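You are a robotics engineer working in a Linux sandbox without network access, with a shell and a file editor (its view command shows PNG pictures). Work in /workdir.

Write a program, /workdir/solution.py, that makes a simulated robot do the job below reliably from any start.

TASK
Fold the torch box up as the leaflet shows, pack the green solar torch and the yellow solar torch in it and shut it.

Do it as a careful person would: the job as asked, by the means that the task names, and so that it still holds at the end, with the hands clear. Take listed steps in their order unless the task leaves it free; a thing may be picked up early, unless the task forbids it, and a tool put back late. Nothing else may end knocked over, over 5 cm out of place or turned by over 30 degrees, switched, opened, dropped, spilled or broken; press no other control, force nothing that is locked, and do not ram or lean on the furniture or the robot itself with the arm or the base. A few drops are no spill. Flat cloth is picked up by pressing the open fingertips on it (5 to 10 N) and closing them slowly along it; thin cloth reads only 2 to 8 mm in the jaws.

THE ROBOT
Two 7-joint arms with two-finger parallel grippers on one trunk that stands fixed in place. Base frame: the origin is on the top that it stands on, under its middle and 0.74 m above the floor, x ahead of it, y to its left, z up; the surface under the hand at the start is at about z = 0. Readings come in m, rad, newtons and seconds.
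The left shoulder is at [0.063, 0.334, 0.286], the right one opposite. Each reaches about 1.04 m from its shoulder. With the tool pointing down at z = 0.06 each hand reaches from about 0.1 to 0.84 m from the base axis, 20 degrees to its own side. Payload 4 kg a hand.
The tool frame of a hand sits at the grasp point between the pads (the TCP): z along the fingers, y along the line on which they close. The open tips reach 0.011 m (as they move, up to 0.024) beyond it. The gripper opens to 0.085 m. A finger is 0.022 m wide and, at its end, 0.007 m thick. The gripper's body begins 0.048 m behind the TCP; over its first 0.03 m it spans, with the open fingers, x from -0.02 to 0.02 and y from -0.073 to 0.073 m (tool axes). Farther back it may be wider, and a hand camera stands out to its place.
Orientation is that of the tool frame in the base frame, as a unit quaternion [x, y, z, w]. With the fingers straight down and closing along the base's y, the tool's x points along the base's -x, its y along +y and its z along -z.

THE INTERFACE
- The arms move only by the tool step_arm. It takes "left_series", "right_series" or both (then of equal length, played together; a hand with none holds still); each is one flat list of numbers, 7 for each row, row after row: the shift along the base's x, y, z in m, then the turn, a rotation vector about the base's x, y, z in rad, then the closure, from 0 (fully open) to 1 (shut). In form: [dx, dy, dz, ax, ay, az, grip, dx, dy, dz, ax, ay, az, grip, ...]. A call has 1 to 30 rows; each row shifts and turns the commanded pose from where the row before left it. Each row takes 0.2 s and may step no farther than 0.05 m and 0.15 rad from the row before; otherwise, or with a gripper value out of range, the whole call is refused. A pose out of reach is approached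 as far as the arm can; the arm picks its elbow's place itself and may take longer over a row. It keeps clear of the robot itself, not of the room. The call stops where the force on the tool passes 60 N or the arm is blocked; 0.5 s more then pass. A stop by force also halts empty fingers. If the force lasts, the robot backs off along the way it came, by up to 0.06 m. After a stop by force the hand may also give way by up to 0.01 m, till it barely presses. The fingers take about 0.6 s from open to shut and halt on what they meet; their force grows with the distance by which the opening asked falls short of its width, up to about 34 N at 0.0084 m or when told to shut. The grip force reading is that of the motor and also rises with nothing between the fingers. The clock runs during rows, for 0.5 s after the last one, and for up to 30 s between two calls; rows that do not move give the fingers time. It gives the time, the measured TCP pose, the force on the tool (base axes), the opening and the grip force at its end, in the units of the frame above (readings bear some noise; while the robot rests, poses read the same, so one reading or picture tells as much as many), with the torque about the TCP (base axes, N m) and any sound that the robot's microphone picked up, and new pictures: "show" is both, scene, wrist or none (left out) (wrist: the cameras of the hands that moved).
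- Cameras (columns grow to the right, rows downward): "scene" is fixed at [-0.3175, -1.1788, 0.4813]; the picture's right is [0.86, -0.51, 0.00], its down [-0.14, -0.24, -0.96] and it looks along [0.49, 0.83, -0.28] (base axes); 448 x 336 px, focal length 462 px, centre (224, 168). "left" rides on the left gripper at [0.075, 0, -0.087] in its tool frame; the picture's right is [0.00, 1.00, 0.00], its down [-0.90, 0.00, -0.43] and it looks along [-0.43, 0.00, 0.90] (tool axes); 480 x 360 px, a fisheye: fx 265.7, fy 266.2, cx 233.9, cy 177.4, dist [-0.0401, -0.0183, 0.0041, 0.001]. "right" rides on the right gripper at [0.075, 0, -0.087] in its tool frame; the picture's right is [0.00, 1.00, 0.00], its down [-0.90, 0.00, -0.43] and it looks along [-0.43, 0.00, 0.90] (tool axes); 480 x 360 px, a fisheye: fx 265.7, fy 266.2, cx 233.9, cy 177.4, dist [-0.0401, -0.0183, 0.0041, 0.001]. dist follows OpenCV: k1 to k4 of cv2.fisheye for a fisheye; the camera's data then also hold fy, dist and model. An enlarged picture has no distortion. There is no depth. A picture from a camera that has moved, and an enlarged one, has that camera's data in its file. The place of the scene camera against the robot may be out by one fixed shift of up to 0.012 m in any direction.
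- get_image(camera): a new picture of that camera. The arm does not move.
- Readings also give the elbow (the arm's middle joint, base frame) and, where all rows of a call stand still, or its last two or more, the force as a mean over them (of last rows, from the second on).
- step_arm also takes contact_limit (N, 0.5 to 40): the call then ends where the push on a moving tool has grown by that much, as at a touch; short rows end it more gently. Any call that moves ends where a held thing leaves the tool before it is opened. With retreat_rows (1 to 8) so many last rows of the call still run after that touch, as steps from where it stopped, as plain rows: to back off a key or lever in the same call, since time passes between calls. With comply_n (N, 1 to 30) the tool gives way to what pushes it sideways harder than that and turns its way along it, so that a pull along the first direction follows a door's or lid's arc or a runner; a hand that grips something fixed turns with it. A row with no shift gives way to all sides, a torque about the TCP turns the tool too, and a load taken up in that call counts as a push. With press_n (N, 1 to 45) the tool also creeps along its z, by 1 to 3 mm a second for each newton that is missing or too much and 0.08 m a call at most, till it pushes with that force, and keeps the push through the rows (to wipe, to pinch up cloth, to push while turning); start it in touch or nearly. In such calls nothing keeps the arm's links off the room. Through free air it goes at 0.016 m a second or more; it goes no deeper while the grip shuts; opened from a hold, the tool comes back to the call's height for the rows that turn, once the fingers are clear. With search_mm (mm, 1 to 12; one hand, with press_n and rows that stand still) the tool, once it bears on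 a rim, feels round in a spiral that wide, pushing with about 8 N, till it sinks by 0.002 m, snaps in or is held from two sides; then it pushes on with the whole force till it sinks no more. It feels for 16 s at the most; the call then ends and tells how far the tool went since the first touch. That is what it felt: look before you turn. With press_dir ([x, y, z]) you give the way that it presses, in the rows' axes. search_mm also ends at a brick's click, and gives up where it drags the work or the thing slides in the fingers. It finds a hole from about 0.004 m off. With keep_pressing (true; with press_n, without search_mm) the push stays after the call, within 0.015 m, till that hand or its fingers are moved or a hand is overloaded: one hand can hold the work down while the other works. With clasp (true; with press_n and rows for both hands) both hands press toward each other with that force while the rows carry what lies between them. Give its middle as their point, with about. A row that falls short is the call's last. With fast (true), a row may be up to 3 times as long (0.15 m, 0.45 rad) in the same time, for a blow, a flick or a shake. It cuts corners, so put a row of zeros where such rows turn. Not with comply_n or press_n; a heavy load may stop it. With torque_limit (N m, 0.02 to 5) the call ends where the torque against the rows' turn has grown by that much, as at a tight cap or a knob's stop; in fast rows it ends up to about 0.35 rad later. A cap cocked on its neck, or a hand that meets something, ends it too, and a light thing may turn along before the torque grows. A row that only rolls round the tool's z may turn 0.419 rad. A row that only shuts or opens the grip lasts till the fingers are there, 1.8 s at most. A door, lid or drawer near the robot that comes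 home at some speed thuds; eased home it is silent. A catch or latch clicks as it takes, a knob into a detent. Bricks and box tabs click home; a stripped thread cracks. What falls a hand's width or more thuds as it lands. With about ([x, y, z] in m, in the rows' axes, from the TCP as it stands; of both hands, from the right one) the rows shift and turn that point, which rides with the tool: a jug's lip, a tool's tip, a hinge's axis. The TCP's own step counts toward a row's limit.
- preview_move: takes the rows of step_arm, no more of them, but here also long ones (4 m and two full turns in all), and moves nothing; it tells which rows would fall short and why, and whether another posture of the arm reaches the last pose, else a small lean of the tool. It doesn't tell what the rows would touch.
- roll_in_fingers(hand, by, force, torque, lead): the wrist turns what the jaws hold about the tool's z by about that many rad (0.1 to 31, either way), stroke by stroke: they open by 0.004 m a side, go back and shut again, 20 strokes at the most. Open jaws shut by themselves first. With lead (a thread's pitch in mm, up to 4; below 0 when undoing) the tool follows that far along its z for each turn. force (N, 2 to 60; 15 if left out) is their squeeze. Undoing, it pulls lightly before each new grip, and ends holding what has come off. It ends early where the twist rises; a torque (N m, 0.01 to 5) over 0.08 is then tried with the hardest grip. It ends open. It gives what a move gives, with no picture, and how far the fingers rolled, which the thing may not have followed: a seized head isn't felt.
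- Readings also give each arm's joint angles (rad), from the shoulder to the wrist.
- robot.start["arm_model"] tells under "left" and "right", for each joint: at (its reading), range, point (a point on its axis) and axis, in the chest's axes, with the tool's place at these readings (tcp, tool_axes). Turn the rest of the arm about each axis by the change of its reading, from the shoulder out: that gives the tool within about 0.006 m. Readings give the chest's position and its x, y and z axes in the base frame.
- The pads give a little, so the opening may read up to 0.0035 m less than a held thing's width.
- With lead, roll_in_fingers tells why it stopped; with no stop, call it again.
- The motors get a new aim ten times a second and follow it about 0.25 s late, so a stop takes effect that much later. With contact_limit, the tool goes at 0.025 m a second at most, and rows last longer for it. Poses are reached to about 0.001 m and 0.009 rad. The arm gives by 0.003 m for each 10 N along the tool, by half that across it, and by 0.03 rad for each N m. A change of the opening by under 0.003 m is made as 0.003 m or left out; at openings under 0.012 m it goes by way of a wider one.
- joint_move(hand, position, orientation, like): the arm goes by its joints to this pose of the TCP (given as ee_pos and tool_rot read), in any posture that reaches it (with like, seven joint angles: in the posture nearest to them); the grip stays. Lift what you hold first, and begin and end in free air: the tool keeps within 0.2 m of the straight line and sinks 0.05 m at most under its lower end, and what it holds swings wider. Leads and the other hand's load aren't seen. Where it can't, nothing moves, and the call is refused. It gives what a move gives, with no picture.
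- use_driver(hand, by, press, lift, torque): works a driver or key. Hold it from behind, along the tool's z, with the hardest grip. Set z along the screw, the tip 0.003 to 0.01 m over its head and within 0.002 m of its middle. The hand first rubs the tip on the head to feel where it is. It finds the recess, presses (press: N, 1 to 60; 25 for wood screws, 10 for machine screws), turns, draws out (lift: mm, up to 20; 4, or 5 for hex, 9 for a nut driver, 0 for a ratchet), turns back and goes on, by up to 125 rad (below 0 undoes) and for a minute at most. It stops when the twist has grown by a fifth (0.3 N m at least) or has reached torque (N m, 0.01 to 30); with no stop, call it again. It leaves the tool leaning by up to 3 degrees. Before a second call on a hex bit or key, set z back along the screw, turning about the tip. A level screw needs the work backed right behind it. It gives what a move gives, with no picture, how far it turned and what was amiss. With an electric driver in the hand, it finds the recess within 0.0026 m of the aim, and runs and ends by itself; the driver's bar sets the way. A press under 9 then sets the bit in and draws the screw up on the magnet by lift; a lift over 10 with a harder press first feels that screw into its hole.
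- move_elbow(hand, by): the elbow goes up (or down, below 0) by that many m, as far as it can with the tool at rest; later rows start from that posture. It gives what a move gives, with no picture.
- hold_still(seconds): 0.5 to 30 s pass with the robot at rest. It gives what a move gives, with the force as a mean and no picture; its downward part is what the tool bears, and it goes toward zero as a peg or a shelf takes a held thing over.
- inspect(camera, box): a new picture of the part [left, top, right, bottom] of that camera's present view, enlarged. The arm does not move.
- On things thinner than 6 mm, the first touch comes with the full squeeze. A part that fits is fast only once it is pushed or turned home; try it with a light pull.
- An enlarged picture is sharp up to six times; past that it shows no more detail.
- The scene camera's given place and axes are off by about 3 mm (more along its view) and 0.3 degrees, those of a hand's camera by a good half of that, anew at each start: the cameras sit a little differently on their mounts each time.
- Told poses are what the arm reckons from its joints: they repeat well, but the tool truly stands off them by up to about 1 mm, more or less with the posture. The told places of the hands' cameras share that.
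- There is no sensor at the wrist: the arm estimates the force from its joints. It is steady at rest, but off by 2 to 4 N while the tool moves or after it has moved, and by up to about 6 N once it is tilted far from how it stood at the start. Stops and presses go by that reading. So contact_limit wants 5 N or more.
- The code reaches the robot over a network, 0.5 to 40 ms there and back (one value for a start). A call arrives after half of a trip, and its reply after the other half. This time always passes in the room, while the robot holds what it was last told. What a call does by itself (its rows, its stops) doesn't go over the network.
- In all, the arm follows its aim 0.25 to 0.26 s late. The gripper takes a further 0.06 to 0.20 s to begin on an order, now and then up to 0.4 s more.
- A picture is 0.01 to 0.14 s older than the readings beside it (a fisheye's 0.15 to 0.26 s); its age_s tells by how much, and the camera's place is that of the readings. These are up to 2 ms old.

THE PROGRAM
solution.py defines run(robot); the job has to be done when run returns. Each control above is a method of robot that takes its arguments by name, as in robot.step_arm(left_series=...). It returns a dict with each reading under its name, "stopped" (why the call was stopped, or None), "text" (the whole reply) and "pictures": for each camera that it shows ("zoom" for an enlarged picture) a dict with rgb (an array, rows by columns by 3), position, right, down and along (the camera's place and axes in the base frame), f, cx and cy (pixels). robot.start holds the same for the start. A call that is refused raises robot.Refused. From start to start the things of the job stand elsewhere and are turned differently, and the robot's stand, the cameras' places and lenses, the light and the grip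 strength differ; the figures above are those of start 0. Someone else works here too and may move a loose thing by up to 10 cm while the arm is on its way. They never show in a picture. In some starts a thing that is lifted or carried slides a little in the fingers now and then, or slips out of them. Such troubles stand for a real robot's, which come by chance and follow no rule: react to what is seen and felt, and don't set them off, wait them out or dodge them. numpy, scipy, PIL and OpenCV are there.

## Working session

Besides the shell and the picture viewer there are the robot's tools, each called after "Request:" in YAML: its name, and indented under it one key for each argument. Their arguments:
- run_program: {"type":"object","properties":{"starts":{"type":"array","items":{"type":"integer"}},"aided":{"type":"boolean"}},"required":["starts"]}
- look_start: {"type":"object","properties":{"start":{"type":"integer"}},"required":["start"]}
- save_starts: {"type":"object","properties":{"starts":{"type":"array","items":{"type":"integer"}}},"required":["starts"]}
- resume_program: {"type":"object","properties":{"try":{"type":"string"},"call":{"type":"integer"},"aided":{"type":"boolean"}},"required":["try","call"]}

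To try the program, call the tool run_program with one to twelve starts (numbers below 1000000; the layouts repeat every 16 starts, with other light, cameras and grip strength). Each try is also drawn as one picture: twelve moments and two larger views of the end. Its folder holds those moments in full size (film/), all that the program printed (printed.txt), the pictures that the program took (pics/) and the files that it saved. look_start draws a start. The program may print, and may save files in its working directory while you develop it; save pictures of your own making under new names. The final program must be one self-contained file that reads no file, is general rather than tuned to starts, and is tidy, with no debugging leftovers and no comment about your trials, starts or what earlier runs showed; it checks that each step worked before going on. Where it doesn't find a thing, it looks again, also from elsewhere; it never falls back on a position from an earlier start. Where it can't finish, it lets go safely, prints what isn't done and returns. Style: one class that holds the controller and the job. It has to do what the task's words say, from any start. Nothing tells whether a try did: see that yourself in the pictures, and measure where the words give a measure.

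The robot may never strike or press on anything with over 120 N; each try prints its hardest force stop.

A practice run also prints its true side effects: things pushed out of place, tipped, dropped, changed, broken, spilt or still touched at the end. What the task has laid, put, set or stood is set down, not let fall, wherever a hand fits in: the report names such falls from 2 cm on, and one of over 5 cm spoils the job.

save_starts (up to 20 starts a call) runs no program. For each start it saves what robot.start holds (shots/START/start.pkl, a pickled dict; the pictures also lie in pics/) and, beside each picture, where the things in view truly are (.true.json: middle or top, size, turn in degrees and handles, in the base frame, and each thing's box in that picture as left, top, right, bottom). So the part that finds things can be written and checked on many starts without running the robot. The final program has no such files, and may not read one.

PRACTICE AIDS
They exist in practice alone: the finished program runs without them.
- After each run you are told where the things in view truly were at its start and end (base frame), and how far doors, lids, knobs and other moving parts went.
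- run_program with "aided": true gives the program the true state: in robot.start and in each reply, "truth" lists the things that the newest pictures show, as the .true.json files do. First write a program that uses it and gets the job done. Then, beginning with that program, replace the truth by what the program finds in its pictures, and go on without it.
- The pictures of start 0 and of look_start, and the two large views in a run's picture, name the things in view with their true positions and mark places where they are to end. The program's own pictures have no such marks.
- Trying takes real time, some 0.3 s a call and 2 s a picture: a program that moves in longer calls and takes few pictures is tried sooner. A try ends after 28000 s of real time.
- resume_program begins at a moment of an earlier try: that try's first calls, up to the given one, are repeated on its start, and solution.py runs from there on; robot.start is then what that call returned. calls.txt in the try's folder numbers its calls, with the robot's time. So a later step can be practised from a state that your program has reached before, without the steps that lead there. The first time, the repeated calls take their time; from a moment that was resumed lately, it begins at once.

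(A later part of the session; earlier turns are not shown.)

```bash
cd /workdir; sed -n 281,540p src/e_steps.py
```

```text
    def lid_strokes(self, slopes):
        for u, facing, sway, slope in itertools.product((0, 0.04, -0.04, 0.07), (1, -1), (0, 15), slopes):
            yield 0.05 * abs(u) + 0.0003 * sway - 0.0002 * (slope - 30), facing, self.lid_stroke(self.far * u, facing, sway, slope)

    def tilting_stroke(self, side, facing, lean):
        """Take a standing wing between the fingers and tilt the lid up by it, about the crease of the back wall."""
        tool = downward(np.array([0, facing, 0]), lean, np.array([0, 1, 0]))
        u = WING_U + 0.047 * np.cos(np.radians(self.angle(f"{SIDES[side]} wing")))
        point = [side * u, 0.243, WING - 0.024] - TIP * tool[:, 2]
        frames = [card_frames({**self.box, "back wall": a})["lid"] for a in np.linspace(self.angle("back wall"), 50, 9)]
        return [(origin + axes @ point, axes @ tool, 1.0 if i else 0.55) for i, (axes, origin) in enumerate(frames)]

    def raise_back_wall(self):
        def strokes():
            tilts = [(0.0002 * (lean - 25), facing, self.tilting_stroke(side, facing, lean) if flat else [])
                     for side, facing, lean in itertools.product(SIDES, (1, -1), (25, 35))]
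            return [(cost + extra, tilt + upright, (tilt, upright))
                    for cost, facing, (upright, *_) in self.lid_strokes([30]) for extra, alike, tilt in tilts if alike == facing]

        flat = self.angle("back wall") + self.angle("lid") < 14
        spots = [(0.0, u, v) for u in (0, -0.04, 0.04) for v in (-0.005, -0.02, -0.035, -0.05)]
        states = [{"back wall": a, "lid": 14} for a in range(0, 91, 15)] + [{"back wall": 90, "lid": 22}]
        plan = self.prepare(strokes, lambda: self.pins(spots), states, LID_STATION)
        hand, (tilt, upright) = plan.hand, plan.stroke
        self.pin(plan, 0.005)
        self.outcomes = [{"back wall": back, "lid": lid} for back, lid in ((35, 7), (0, 0), (18, 1), (50, 10))]
        if tilt:
            self.travel(hand, tilt[0][0] + HOVER * UP, *tilt[0][1:])
            self.nip(hand, tilt[0])
            self.move(hand, tilt[1:], step=0.015)
            self.wait(5)
            self.move(hand, tilt[:2:-1], step=0.015)
            self.release(hand, 0.7)
            self.shift(hand, 0.05 * UP, step=0.02)
            self.box["back wall"] = 20
        self.travel(hand, *upright[0])
        self.move(hand, upright, step=0.015, swing=0.1)
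        self.wait(7)
        self.move(hand, upright[:-12:-1], step=0.025)
        self.shift(hand, 0.05 * self.along)
        self.unpin(plan)
        self.see_box()

    def prepare_shutting(self):
        def strokes():
            return [(cost, sum(parts, []), parts) for cost, _, parts in self.lid_strokes([30, 18])]

        states = [{"back wall": a, "lid": 14} for a in (50, 70)] + [{"back wall": 90, "lid": a} for a in (20, 45, 70)]
        return self.prepare(strokes, self.backstops, states, LID_STATION, joins=0.5)

    def shut_lid(self):
        """One hand brings the lid over and tucks the flap in; the other keeps the box from sliding away from it."""
        plan = self.prepare_shutting()
        hand, (upright, over, tuck, press) = plan.hand, plan.stroke
        self.approach(hand, upright[0], 1.0)
        self.lower(hand, upright[0])
        self.outcomes = [{"back wall": back, "lid": lid, "flap": flap} for back, lid, flap in
                         ((88, 92, 88), (88, 80, 80), (85, 65, 60), (60, 55, 60), (45, 45, 60), (39, 33, 60), (35, 8, 57))]
        self.move(hand, upright + over, step=0.012, swing=0.1)
        self.box.update({"back wall": 90, "lid": 62})
        self.travel(other(hand), plan.pin[0] + 0.015 * self.along, *plan.pin[1:])
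        self.move(other(hand), [plan.pin], step=0.005)
        if self.move(hand, tuck + press, step=0.008, swing=0.1, contact_limit=16):
            raise Trouble("the flap does not go in")
        self.wait(7)
        self.shift(hand, 0.03 * UP, step=0.005)
        self.shift(other(hand), 0.02 * self.along + 0.01 * UP, step=0.01)
        self.wait(5)
        self.see_box()

    # ------------------------------------------------------------------ the torches

    @staticmethod
    def grasp(torch, facing, lean, roll):
        """The pose that holds a torch by its body, with the wrist leaning along it and rolled round it."""
        spin = turn(UP, torch["yaw"])
        return (place(torch) + spin @ TORCH_GRIP + 0.0003 * abs(roll) * UP,
                turn(spin[:, 0], roll) @ downward(facing * spin[:, 0], lean, spin[:, 0]))

    def plan_carry(self, torch, places, leans, rolls=(0,)):
        """The best way to take a torch by its body to one of the places (cost, torch)."""
        around = self.things()
        around = cKDTree(around[(around[:, 2] > 0.012) & (cKDTree(torch_points(torch)).query(around)[0] > 1e-6)])
        strokes = []
        for way in itertools.product((1, -1), leans, rolls):
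            start = *self.grasp(torch, *way), 0.25
            hands = [self.shape(hand, [start]) for hand in HANDS]
            if max(room[0] for _, room in hands) > SCANT and clearance(hands[0][0][0, ARM_BALLS:], around) > -0.008:
                strokes += [(cost + 0.0003 * abs(way[1]) + 0.001 * abs(way[2]), [start, (*self.grasp(goal, *way), 0.4)], (way, goal))
                            for cost, goal in places]
        return self.share(sorted(strokes, key=lambda stroke: stroke[0]), chained=False)

    def carry(self, torch, plan, floor):
        hand, (way, goal) = plan.hand, plan.stroke
        position, axes = self.grasp(torch, *way)
        self.go_home(other(hand))
        self.travel(hand, position + HOVER * UP, axes, 0.15)
        views = [self.view(hand)]
        seen = settle(views, "torch", torch_faces, [torch], 0.008, 0.0005)
        share, pixels = agreement(views, "torch", torch_faces(seen))
        if share < 0.85 or pixels < 1500 or np.linalg.norm(place(seen) - place(torch)) > 0.025:
            raise Trouble("the torch is not where it was")
        torch.update(seen)
        position, axes = self.grasp(torch, *way)
        self.lower(hand, (position + 0.05 * UP, axes, 0.25), (position, None))
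        load = (torch_points(torch)[::3] - position) @ axes
        self.take_hold(hand, (position, axes, load), 0.35, 0.5, 1.0)
        if not 0.028 < self.width(hand) < 0.05:
            raise Trouble("the torch is not between the fingers")
        torch["held"] = True
        self.shift(hand, 0.02 * UP, step=0.01)
        position, axes = self.grasp(goal, *way)
        self.set_down(hand, position + floor * UP, axes, load)
        torch.update(goal, held=False)

    def set_down(self, hand, position, axes, load):
        self.travel(hand, position + 0.09 * UP, axes, load=load)
        if self.width(hand) < 0.025:
            raise Trouble("the torch has slipped out")
        self.move(hand, [(position, None)], contact_limit=8)
        if self.pose(hand)[0][2] > position[2] + 0.02:
            raise Trouble("the torch does not go down")
        self.release(hand, 0.38)
        self.shift(hand, HOVER * UP, step=0.02)

    def park(self, torch, keep_clear=np.zeros((0, 4)), suits=bool):
        """Lay a torch aside in a place that suits, clear of the given balls and, if it can be, of where the box is yet to go."""
        rolled = {"front wall": 90, "wall top": 90, "inner wall": 90}
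        stations = [{}, self.station(TRAY_STATION), {**self.station(LID_STATION), **rolled}]
        cards = [covering(card_faces({**self.box, **station}), 3) for station in stations[::2 if self.angle("inner wall") == 90 else 1]]
        corridor = cKDTree(np.vstack([a + part * (b - a) for a, b in zip(cards, cards[1:]) for part in np.linspace(0, 1, 5)]))
        grid = np.array(list(itertools.product(np.arange(-0.2, 0.6, 0.02), np.arange(-0.8, 0.81, 0.02), range(0, 180, 45))))
        half = 0.06 * np.array([heading(yaw) for yaw in grid[:, 2]])
        middles = grid * [1, 1, 0] + 0.025 * UP
        bodies = balls(middles - half, middles + half, 0.03, 4)
        second = [torch_points(t) for t in self.torches if t is not torch]
        free = ((self.support(bodies).min(1) > 0.04) & (gap(bodies, self.fixtures()) > 0.02)
                & (clearance(bodies, cKDTree(np.vstack([*second, self.leaflet.data * [1, 1, 0]]))) > 0.04)
                & (clearance(bodies, cKDTree(np.vstack([cards[0], keep_clear[keep_clear[:, 3] == 0, :3]]))) > 0.025)
                & (gap(bodies, np.vstack([keep_clear[keep_clear[:, 3] > 0], self.post])) > 0.02))
        reach = np.min([np.linalg.norm(middles - shoulder * [1, 1, 0], axis=1) for shoulder in self.shoulder.values()], axis=0)
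        costs = (0.3 * np.maximum(0.08 - clearance(bodies, corridor), 0) + 0.2 * np.maximum(0.08 - self.support(bodies).min(1), 0)
                 + 0.3 * np.maximum(0.28 - reach, 0) + 0.1 * np.maximum(0.15 - grid[:, 0], 0)
                 + 0.015 * np.linalg.norm(middles - place(torch), axis=1))
        places = ((costs[i], posed(grid[i] + [0, 0, flip])) for i in np.flatnonzero(free)[np.argsort(costs[free])][::2]
                  for flip in (0, 180) if suits(posed(grid[i] + [0, 0, flip])))
        while batch := list(itertools.islice(places, 240)):
            if plan := self.plan_carry(torch, batch, (0, 15, -15, 30, -30), (0, 12, -12)):
                self.carry(torch, plan, 0.0)
                return self.see_box()
        raise Trouble("there is no place to lay a torch aside")

    def pack(self):
        """Lay the next torch in the box, across it; the second one goes head to tail with the first."""
        def plan_from(lying):
            places = [(0.0, posed(self.at(0, v) + [0, 0, self.box["yaw"] + spin])) for spin in turns]
            return self.plan_carry(lying, places, (0, 15, -15))

        if not self.packed:
            self.prepare_shutting()
        torch, v, turns = self.torches[0], -0.019, (0, 180)
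        for first_v, first_turn in self.packed:
            v, turns = 0.044 if first_v < 0.012 else -0.019, [180 * (abs(first_turn) < 90)]
        plan = plan_from(torch)
        if plan is None:
            self.park(torch, suits=plan_from)
            return
        self.carry(torch, plan, CARD)
        views = self.see_box()
        torch.update(settle(views, "torch", torch_faces, [torch], 0.004, 0.001))
        if agreement(views, "torch", torch_faces(torch))[0] < 0.75:
            raise Trouble("the torch does not lie in the box")
        self.packed.append((v, wrap(torch["yaw"] - self.box["yaw"])))
        self.torches.pop(0)

    # ------------------------------------------------------------------ the job

    def let_go(self):
        """Put back what is carried, open the fingers that hold something and take both hands away."""
        for hand in sorted(HANDS, key=lambda h: -self.pose(h)[0][2]):
            self.aim[hand] = self.pose(hand)
            with contextlib.suppress(Trouble):
                if isinstance(self.holding[hand], tuple) and self.width(hand) > 0.025:
                    self.set_down(hand, *self.holding[hand])
            with contextlib.suppress(Trouble):
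                if self.holding[hand] or self.width(hand) > 0.002:
                    self.holding[hand] = None
                    self.release(hand, max(1 - (self.width(hand) + 0.016) / OPENING, 0))
                if self.pose(hand)[0][2] < 0.15:
                    self.shift(hand, 0.04 * UP, step=0.01)
        for torch in self.torches:
            torch["held"] = False
        for hand in HANDS:
            try:
                self.go_home(hand)
            except Trouble:
                self.unwind(hand)

    def insist(self, what, finished, step):
        """Do a step till it is seen to be finished; after trouble, let go and look at everything anew."""
        self.wary, troubled = True, False
        for self.attempt in range(6):
            try:
                if troubled:
                    self.let_go()
                    self.see_box()
                    if self.torches:
                        self.see_torches()
                    troubled = False
                if not finished():
                    step()
                if finished():
                    return
            except Trouble as trouble:
                print(f"While trying to {what}: {trouble}.")
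                troubled = True
        raise Trouble(f"the robot could not {what}")

    def steps(self):
        """The job in its order: what a step is for, how to tell that it is finished, and the step."""
        def stands(panel, least):
            return lambda: self.angle(panel) >= least

        sides = self.far, -self.far
        for side in sides:
            yield f"raise the {SIDES[side]} side", stands(f"{SIDES[side]} side", 87), functools.partial(self.raise_side, side)
        for end, side in itertools.product((1, -1), sides):
            ear = f"{SIDES[side]} {ENDS[end]} ear"
            yield f"fold the {ear} in", stands(ear, 45), functools.partial(self.fold_ear, side, end)
        yield "roll the front wall into its slots", lambda: self.angle("inner wall") == 90 and self.clicks, self.roll_front_wall
        yield "crease the flap", stands("flap", 48), self.fold_flap
        for side in sides:
            yield f"crease the {SIDES[side]} wing", stands(f"{SIDES[side]} wing", 86), functools.partial(self.fold_wing, side)
        yield "raise the back wall", lambda: self.angle("back wall") + self.angle("lid") > 30, self.raise_back_wall
        yield "pack the first torch", lambda: len(self.packed) > 0, self.pack
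        yield "pack the second torch", lambda: len(self.packed) > 1, self.pack
        yield "shut the lid", lambda: self.angle("back wall") + self.angle("lid") > 172, self.shut_lid

    def work(self):
        try:
            for hand in sorted(HANDS, key=lambda h: -self.pose(h)[0][1] * self.shoulder[h][1]):
                self.unwind(hand)
            self.survey()
            for step in self.steps():
                self.insist(*step)
            print("The box is folded, packed and shut.")
        except Trouble as trouble:
            print(f"Not done: {trouble}, and the steps after that are left.")
        with contextlib.suppress(Trouble):
            self.let_go()


def run(robot):
    TorchPacker(robot).work()
```

```bash
cd /workdir; pkill -f dev/rnd.py; cat mk.sh res.sh lg.sh dev/w.py dev/x.py dev/rnd.py dev/sim.py dev/rs.sh dev/ed.py
```

```text
#!/bin/bash
cd /workdir; cat src/*.py > main2.py; cat main2.py "$@" > solution.py
python3 -m py_compile solution.py
#!/bin/bash
# res.sh RUN CALL [extra.py]: build a solution that resumes from the saved state
python3 -c "
import base64;print('STATE = %r'%base64.b64encode(open('/workdir/runs/$1/state_$2.pkl','rb').read()).decode())" > /tmp/state.py
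/workdir/mk.sh dev/w.py /tmp/state.py "${@:3}"
#!/bin/bash
# lg.sh PREFIX: condensed logs (steps that needed retries, troubles, stops, the end)
for d in /workdir/runs/$1*; do echo "== $(basename $d)"; python3 - $d/log.txt <<'PY'
import sys,re
L=open(sys.argv[1]).read().split('\n'); buf=[]; short=[]
for l in L:
    m=re.match(r'(\d+)-(\d+) (.*): (\S*) ?tries (\d+) t=(\d+)',l)
    if l.startswith('#') and 'survey' in l: print(l[:200]); continue
    if not m: buf.append(l); continue
    F=max([int(x) for b in buf for x in re.findall(r' F(\d+)',b)]+[0])
    err=max([max(abs(float(x)) for x in e) for b in buf for e in re.findall(r'err\((\S+?),(\S+?),(\S+?)\)',b)]+[0])
    odd=int(m[5])>1 or F>32 or err>4 or any('!!' in b or 'thud' in b or 'passed' in b or 'see2' in b or 'see3' in b for b in buf) or 'shut' in m[3]
    if odd:
        if short: print('  ok:',' '.join(short)); short=[]
        for b in buf: print(b[:170])
        print(l)
    else: short.append('%s:%s/F%d'%(m[1],m[4],F))
    buf=[]
if short: print('  ok:',' '.join(short))
for b in buf:
    if b: print(b[:170])
PY
done

# ---------------------------------------------------------------- dev wrapper
import pickle, time, base64, traceback
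np.set_printoptions(precision=3, suppress=True, linewidth=200)
STATE = None
def log(*a):
    with open('log.txt', 'a') as f: print(*a, file=f)
def short(n): return ''.join(w[0] for w in n.split()) if ' ' in n else n
class Dev(TorchPacker):
    n = 0; maxf = 0
    def call(self, name, **a):
        try: r = super().call(name, **a)
        finally: self.n += 1
        if r.get('truth'):
            self.fresh = {t['name'].replace('torch box ', '').replace('lid ', ''): t for t in r['truth']}
        if name == 'step_arm':
            f = max(np.linalg.norm(self.force(h)) for h in HANDS); self.maxf = max(self.maxf, f)
            if r['stopped']: log('   [%d] stop:' % self.n, r['stopped'][:110])
        for l in r['text'].split('\n'):
            if l.startswith('heard'): log('   [%d]' % self.n, l)
            if 'out of reach' in l and name == 'step_arm': log('   [%d]' % self.n, l[:300], [(h, self.pose(h)[0], self.reading[h + '_joint angles']) for h in HANDS])
        return r
    def compare(self):
        T = getattr(self, 'fresh', {}); out = []
        if 'torch box' in T:
            b = T['torch box']; out.append('err(%.1f,%.1f,%.1f) tilt %s' % (1000 * (self.box['x'] - b['centre'][0]), 1000 * (self.box['y'] - b['centre'][1]), wrap(self.box['yaw'] - b['yaw']), b.get('tilt')))
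        last = getattr(self, 'last', {}); self.last = dict(last)
        for p in panels():
            pair = (round(self.angle(p)), round(T[p]['now']) if p in T and 'now' in T[p] else None); o = last.get(p, (0, 0))
            if abs(pair[0] - o[0]) > 1 or (pair[1] is not None and abs(pair[1] - (o[1] or 0)) > 1): out.append('%s=%s/%s' % (short(p), *pair)); self.last[p] = pair
        return '(%.3f,%.3f,%.1f) ' % (self.box['x'], self.box['y'], self.box['yaw']) + ' '.join(out)
    def see_box(self, *a):
        v = super().see_box(*a); log('  #%d see%d' % (self.n, len(v)), self.compare(), "ag %.3f st %.3f F%.0f" % (agreement(v, "card", card_faces(self.box))[0], strays(v, card_faces(self.box)) / agreement(v, "card", card_faces(self.box))[1], self.maxf)); self.maxf = 0; return v
    def survey(self):
        super().survey(); log('#%d survey' % self.n, self.compare(), 'table', np.array(list(self.table.values())), 'torches', [np.array(list(t.values())) for t in self.torches], 'leaflet', self.leaflet.data[[0, 43]][:, :2].ravel() if self.leaflet.n else None)
    def see_torches(self):
        super().see_torches(); log('  #%d torches' % self.n, [np.array([t['x'], t['y'], t['yaw']]) for t in self.torches], self.packed)
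    def pin(self, plan, *a):
        super().pin(plan, *a); h = other(plan.hand); self.pinnote = 'pin %.0fN lean %.0f' % (self.force(h)[2], np.degrees(np.arccos(-plan.pin[1][2, 2])))
        if self.force(h)[2] < 11: log('   [%d]' % self.n, self.pinnote)
    def prepare(self, *a, **k):
        p = super().prepare(*a, **k); self.note = '%s%.0f' % (p.hand[0], p.room * 1000); return p
    def take_hold(self, hand, what, *g):
        super().take_hold(hand, what, *g)
        if isinstance(what, tuple):
            T = getattr(self, 'fresh', {}); t = min((t for k, t in T.items() if 'solar torch' in k), key=lambda t: np.linalg.norm(t['centre'] - what[0]), default=None)
            log('  #%d grasp %s w=%.1f' % (self.n, hand, 1000 * self.width(hand)), what[0], t and 'local err %s' % ((what[0] - t['centre']) @ turn(UP, t['yaw'] + 90) * 1000 - [-14, 0, 5]).round(1))
    def insist(self, what, finished, step):
        if finished(): return
        state = {k: v for k, v in self.__dict__.items() if k not in ('robot', 'reading', 'fresh')}
        pickle.dump(state, open('state_%d.pkl' % self.n, 'wb')); n0 = self.n; self.note = ''
        try: super().insist(what, finished, step)
        finally: log('%d-%d %s: %s tries %d t=%.0f' % (n0, self.n, what, self.note, self.attempt + 1, self.reading['time']))
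        if what == globals().get('STOP'): raise Trouble('stop')
_print = print
def print(*a, **k):
    if 'file' not in k: log('!!', *a)
    _print(*a, **k)
def run(robot):
    if STATE:
        j = Dev.__new__(Dev); j.__dict__.update(pickle.loads(base64.b64decode(STATE))); j.robot, j.reading = robot, robot.start
        j.unwind = j.survey = lambda *a: None
        insist = j.insist
        def first(*a):
            j.__dict__.pop('unwind', 0); j.__dict__.pop('survey', 0); j.__dict__.pop('insist', 0); insist(*a)
        j.insist = first
    else: j = Dev(robot)
    try: j.work()
    except Exception: log(traceback.format_exc()); raise
def _pry(self, hand, approach, lift, release):
    move = self.move; inward = unit(lift[0][0] - approach[-1][0]); notes = []
    def m(h, keys, **k):
        r = move(h, keys, **k)
        if k.get('step') in (0.003, 0.008):
            d = (self.aim[h][0] - self.pose(h)[0]) * 1000; notes.append('%.1f' % (d @ inward) + ('/%.1f' % d[2] if not notes else ''))
        return r
    self.move = m
    try: return TorchPacker.pry_up(self, hand, approach, lift, release)
    finally: del self.move; log('   [%d] pry' % self.n, ' '.join(notes))
Dev.pry_up = _pry
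def _straighten(self, hand, *a):
    q = self.reading[hand + '_joint angles']; TorchPacker.straighten(self, hand, *a)
    if abs(q[2]) > 1.2 and self.n > 10: log('   [%d] untwist' % self.n, hand, q[:3], '->', self.reading[hand + '_joint angles'][:3], a[0])
Dev.straighten = _straighten
def _raise_elbow(self, hand):
    q = self.reading[hand + '_joint angles']; TorchPacker.raise_elbow(self, hand); r = self.reading[hand + '_joint angles']
    if abs(r[2]) > 1.2: log('   [%d] twisted' % self.n, hand, q[:3], '->', r[:3], self.aim[hand][0])
Dev.raise_elbow = _raise_elbow
def resume(robot, n0):
    j = Dev.__new__(Dev); j.__dict__.update(pickle.loads(base64.b64decode(STATE))); j.robot, j.reading = robot, robot.start
    j.n = n0; j.aim = {h: j.pose(h) for h in HANDS}; j.grip = {h: 1.0 if j.width(h) < 0.003 else 1 - j.width(h) / OPENING for h in HANDS}
    j.attempt = 0
    return j
def st(j, tag, names, hand, cams=('scene',)):
    F, w, g, p = j.force(hand).round(0), 1000 * j.width(hand), j.reading[hand + '_grasp_force'], j.pose(hand)[0]
    T = {}
    for c in cams: j.call('get_image', camera=c); T.update(getattr(j, 'fresh', {}))
    _print('#%d' % j.n, tag, [T[n].get('now') if n in T else None for n in names], 'loc', ((p - place(j.box)) @ turn(UP, j.box['yaw']) * 1000).round(1), 'F', F, 'w %.1f g %.1f' % (w, g), 'clicks', j.clicks)
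    return T
def true_box(j, cam='scene'):
    j.call('get_image', camera=cam); b = j.fresh['torch box']
    j.box.update(x=b['centre'][0], y=b['centre'][1], yaw=b['yaw'])
    for p in panels():
        if p in j.fresh and 'now' in j.fresh[p]: j.box[p] = j.fresh[p]['now']
def trace(j, names, every=2, cams=('scene',), limit=0.02, least=4):
    move = j.move
    def traced(hand, keys, step=0.04, **k):
        if len(keys) < least or step > limit: return move(hand, keys, step=step, **k)
        for i in range(0, len(keys), every):
            r = move(hand, keys[i:i + every], step=step, **k); T = st(j, 'k%d' % (i + every - 1), names, hand, cams)
            b = T.get('torch box')
            if b:
                d = ((np.array(b['centre']) - place(j.box)) @ turn(UP, j.box['yaw']) * 1000).round()
                if np.linalg.norm(d[:2]) > 2.5 or b.get('tilt'): _print('       box', d, round(wrap(b['yaw'] - j.box['yaw'])), b.get('tilt'))
            if r: return r
        return False
    j.move = traced
"""kinematic dry runs on synthetic layouts: python3 dev/rnd.py FIRST LAST"""
exec(open('/workdir/dev/sim.py').read().split("if __name__")[0])
def world(seed):
    r=np.random.default_rng(seed); U=r.uniform
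    while True:
        s=-1 if r.random()<0.25 else 1
        t=np.array([r.choice([0.293,0.293,0.243,0.193]) if s<0 else r.choice([0.06,0.06,0.06,0.01,0.01,-0.04,-0.09,-0.14]), r.choice(np.arange(-0.2,0.21,0.05))])
        def put(x,y,yaw): return dict(x=t[0]+s*x,y=t[1]+s*y,yaw=wrap(yaw+(180 if s<0 else 0)))
        box=put(U(0.09,0.21),U(0,0.115),180+U(-21,21)); tor=[put(U(0.1,0.24),U(-0.44,-0.32),180+U(-33,33)),put(U(0.06,0.23),U(0.3,0.42),180+U(-33,33))]
        lf=put(U(-0.125,-0.035),U(-0.1,0.08),90+U(-14,14))
        bases=np.array([[0,0,0,0.052],[0.063,0.334,0,0.05],[0.063,-0.334,0,0.05]])
        if min(gap(specks(p*[1,1,0]),bases) for p in [covering(card_faces(box)[:1]),*map(torch_points,tor),covering(leaflet_faces(lf))])<0.025: continue
        if cKDTree(covering(leaflet_faces(lf))*[1,1,0]).query(covering(card_faces(box)))[0].min()<0.005: continue
        return dict(x=t[0],y=t[1],yaw=0),box,tor,lf
def build(seed):
    j=Sim(0); j.n=seed; j.table,j.box,j.torches,lf=world(seed); j.set_leaflet(lf)
    j.log.append('T(%.2f,%.2f) B(%.3f,%.3f,%.0f) L%.2f'%(j.table['x'],j.table['y'],*pose_of(j.box),lf['x'])+''.join(' t(%.2f,%.2f)'%(t['x'],t['y']) for t in j.torches)+' ||'); return j
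if __name__=='__main__':
    seeds=range(int(sys.argv[1]),int(sys.argv[2])) if len(sys.argv)==3 and sys.argv[1]!='s' else map(int,sys.argv[2:])
    for seed in seeds: build(seed).go()
"""kinematic dry run of the whole job: python3 dev/sim.py 0 1 2 ..."""
import pickle, sys, time
sys.path.insert(0,'/workdir')
import main2 as M
from main2 import *
np.set_printoptions(precision=3, suppress=True, linewidth=200)
M.settle=lambda views,kind,shape,starts,*a: dict(starts[0])
M.agreement=lambda *a:(1,1e5); M.overlap=M.strays=lambda *a:0; M.fit_card=lambda v,b,*a:(b,None)
W=pickle.load(open('/workdir/dev/worlds.pkl','rb'))
class Sim(TorchPacker):
    verbose=0
    def __init__(s,n,change=None):
        class R: start=pickle.load(open(f'/workdir/shots/{n}/start.pkl','rb'))
        super().__init__(R); s.reading=dict(s.reading); w=pickle.loads(pickle.dumps(W[n])); s.log=[]; s.t=0; s.low=1; s.n=n
        for h in HANDS:
            p=R.start['pictures'][h]; pos,ax=s.pose(h)
            s.camera[h]=dict(position=(p['position']-pos)@ax,axes=ax.T@np.column_stack([p['right'],p['down'],p['along']]),centre=np.array([p['cx'],p['cy']]),focal=np.array([p['f'],p['fy']]),dist=list(p['dist']))
            s.put(h,*s.home(h)); s.aim[h]=s.pose(h); s.grip[h]=1.0
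        s.box,s.torches=w['box'],w['torches']
        tab={0:(0.293,-0.15),3:(0.293,-0.05),14:(0.293,-0.05),7:(-0.04,-0.2),4:(0.013,0.145),1:(0.012,-0.2),5:(0.013,-0.15),2:(0.013,-0.2),6:(0.013,-0.15),8:(-0.14,0.094)}.get(n,(0.06,-0.2))
        s.table=dict(x=tab[0],y=tab[1],yaw=0)
        s.set_leaflet(w['leaflet'] or (dict(x=-0.176,y=0.094,yaw=90) if n==8 else dict(x=s.table['x']-0.1,y=s.table['y']-0.06,yaw=90)))
        if change: change(s)
    def set_leaflet(s,l):
        f=leaflet_faces(l); s.leaflet=cKDTree(covering(f,12)); s.footprint=specks(f[0][::2]*[1,1,0])
    def put(s,h,p,a,g):
        s.reading.update({h+'_ee_pos':p,h+'_tool_rot':Rotation.from_matrix(a).as_quat(),h+'_grip_width':max((1-g)*OPENING,0.04*isinstance(s.holding[h],tuple)),h+'_elbow':s.posture(h,p,a)[0],h+'_ft_force':[0,0,15],h+'_joint angles':[0]*7})
    def call(s,name,**a):
        if name=='step_arm':
            for h in HANDS:
                for r in np.reshape(a.get(h+'_series',[]),(-1,7)):
                    assert np.linalg.norm(r[:3])<=0.05 and np.linalg.norm(r[3:6])<=0.15
                    p,ax=s.pose(h); k=(p+r[:3],Rotation.from_rotvec(r[3:6]).as_matrix()@ax,r[6]); s.put(h,*k); s.t+=0.2
                    f,sl=s.shape(h,[k]); s.low=min(s.low,sl[0],gap(f[0],s.standing(other(h))))
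            s.t+=0.5
        return dict(stopped=None,text='')
    def view(s,h): return dict(hand=h,axes=s.pose(h)[1]@s.camera[h]['axes'])
    def see_torches(s): pass
    def pin(s,plan,*a): h=other(plan.hand); s.approach(h,plan.pin,1.0); s.lower(h,plan.pin[:2])
    def pry_up(s,h,approach,lift,release):
        s.travel(h,approach[0][0]+0.01*UP,*approach[0][1:]); s.move(h,approach+lift+release); return np.zeros(3)
    def drag(s,h,*a): super().drag(h,*a); s.log.append('DRAG'+h[0]+'(%.3f,%.3f,%.0f)'%(s.box['x'],s.box['y'],wrap(s.box['yaw'])))
    def carry(s,t,plan,fl): super().carry(t,plan,fl); s.log.append('%s%s(%.2f,%.2f)%d/%d:%.0f'%('PACK' if fl else 'PARK',plan.hand[0],t['x'],t['y'],*plan.stroke[0][1:],plan.room*1000))
    def prepare(s,*a,**k):
        p=super().prepare(*a,**k); s.log.append('%s%.0f'%(p.hand[0].upper(),p.room*1000)); return p
    def go(s):
        t=time.time()
        try:
            for st in s.steps():
                t0=time.time(); s.low=1
                st[2]()
                if not st[1]() and ('side' in st[0] or 'pack' in st[0]): st[2]()
                if s.verbose: print(st[0],s.log,'%.0fs'%(time.time()-t0),flush=True); s.log=[]
                if s.low<0.003: s.log.append('LOW%.0f'%(s.low*1000))
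                if time.time()-t0>15: s.log.append('[%.0fs]'%(time.time()-t0))
        except Trouble as e: s.log.append('TROUBLE %s: %s'%(st[0],e))
        print(s.n,' '.join(s.log),'| sim %.0f s cpu %.0f s'%(s.t,time.time()-t),flush=True)
if __name__=='__main__':
    Sim.verbose='v' in sys.argv
    for n in sys.argv[1:]:
        if n!='v': Sim(int(n)).go()
#!/bin/bash
cat "$@" | python3 -c "
import sys,re
ok=[]
for l in sys.stdin:
    if 'TROUBLE' in l or 'LOW-' in l and min(int(x) for x in re.findall(r'LOW(-?\d+)',l))<-4 or '||' not in l: print(l.strip()[:100] + ' ... ' + l.strip()[100:][-200:])
    else: ok.append('%s:%dd%dp/%ss'%(l.split()[0],l.count('DRAG'),l.count('PARK'),l.split()[-2]))
print('ok',len(ok),' '.join(ok))"
def sub(path, old, new):
    s = open(path).read(); assert s.count(old) == 1, (path, old, s.count(old)); open(path, 'w').write(s.replace(old, new))
def cut(path, a, b, new=''):
    s = open(path).read(); i = s.index(a); j = s.index(b, i); open(path, 'w').write(s[:i] + new + s[j:])
A, B, C, D, E = (f'/workdir/src/{n}.py' for n in ('a_head', 'b_motion', 'c_look', 'd_plan', 'e_steps'))
```

```bash
cd /workdir; cp -r src dev/src_v3; ./mk.sh dev/w.py
```

```text
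(no output)
```

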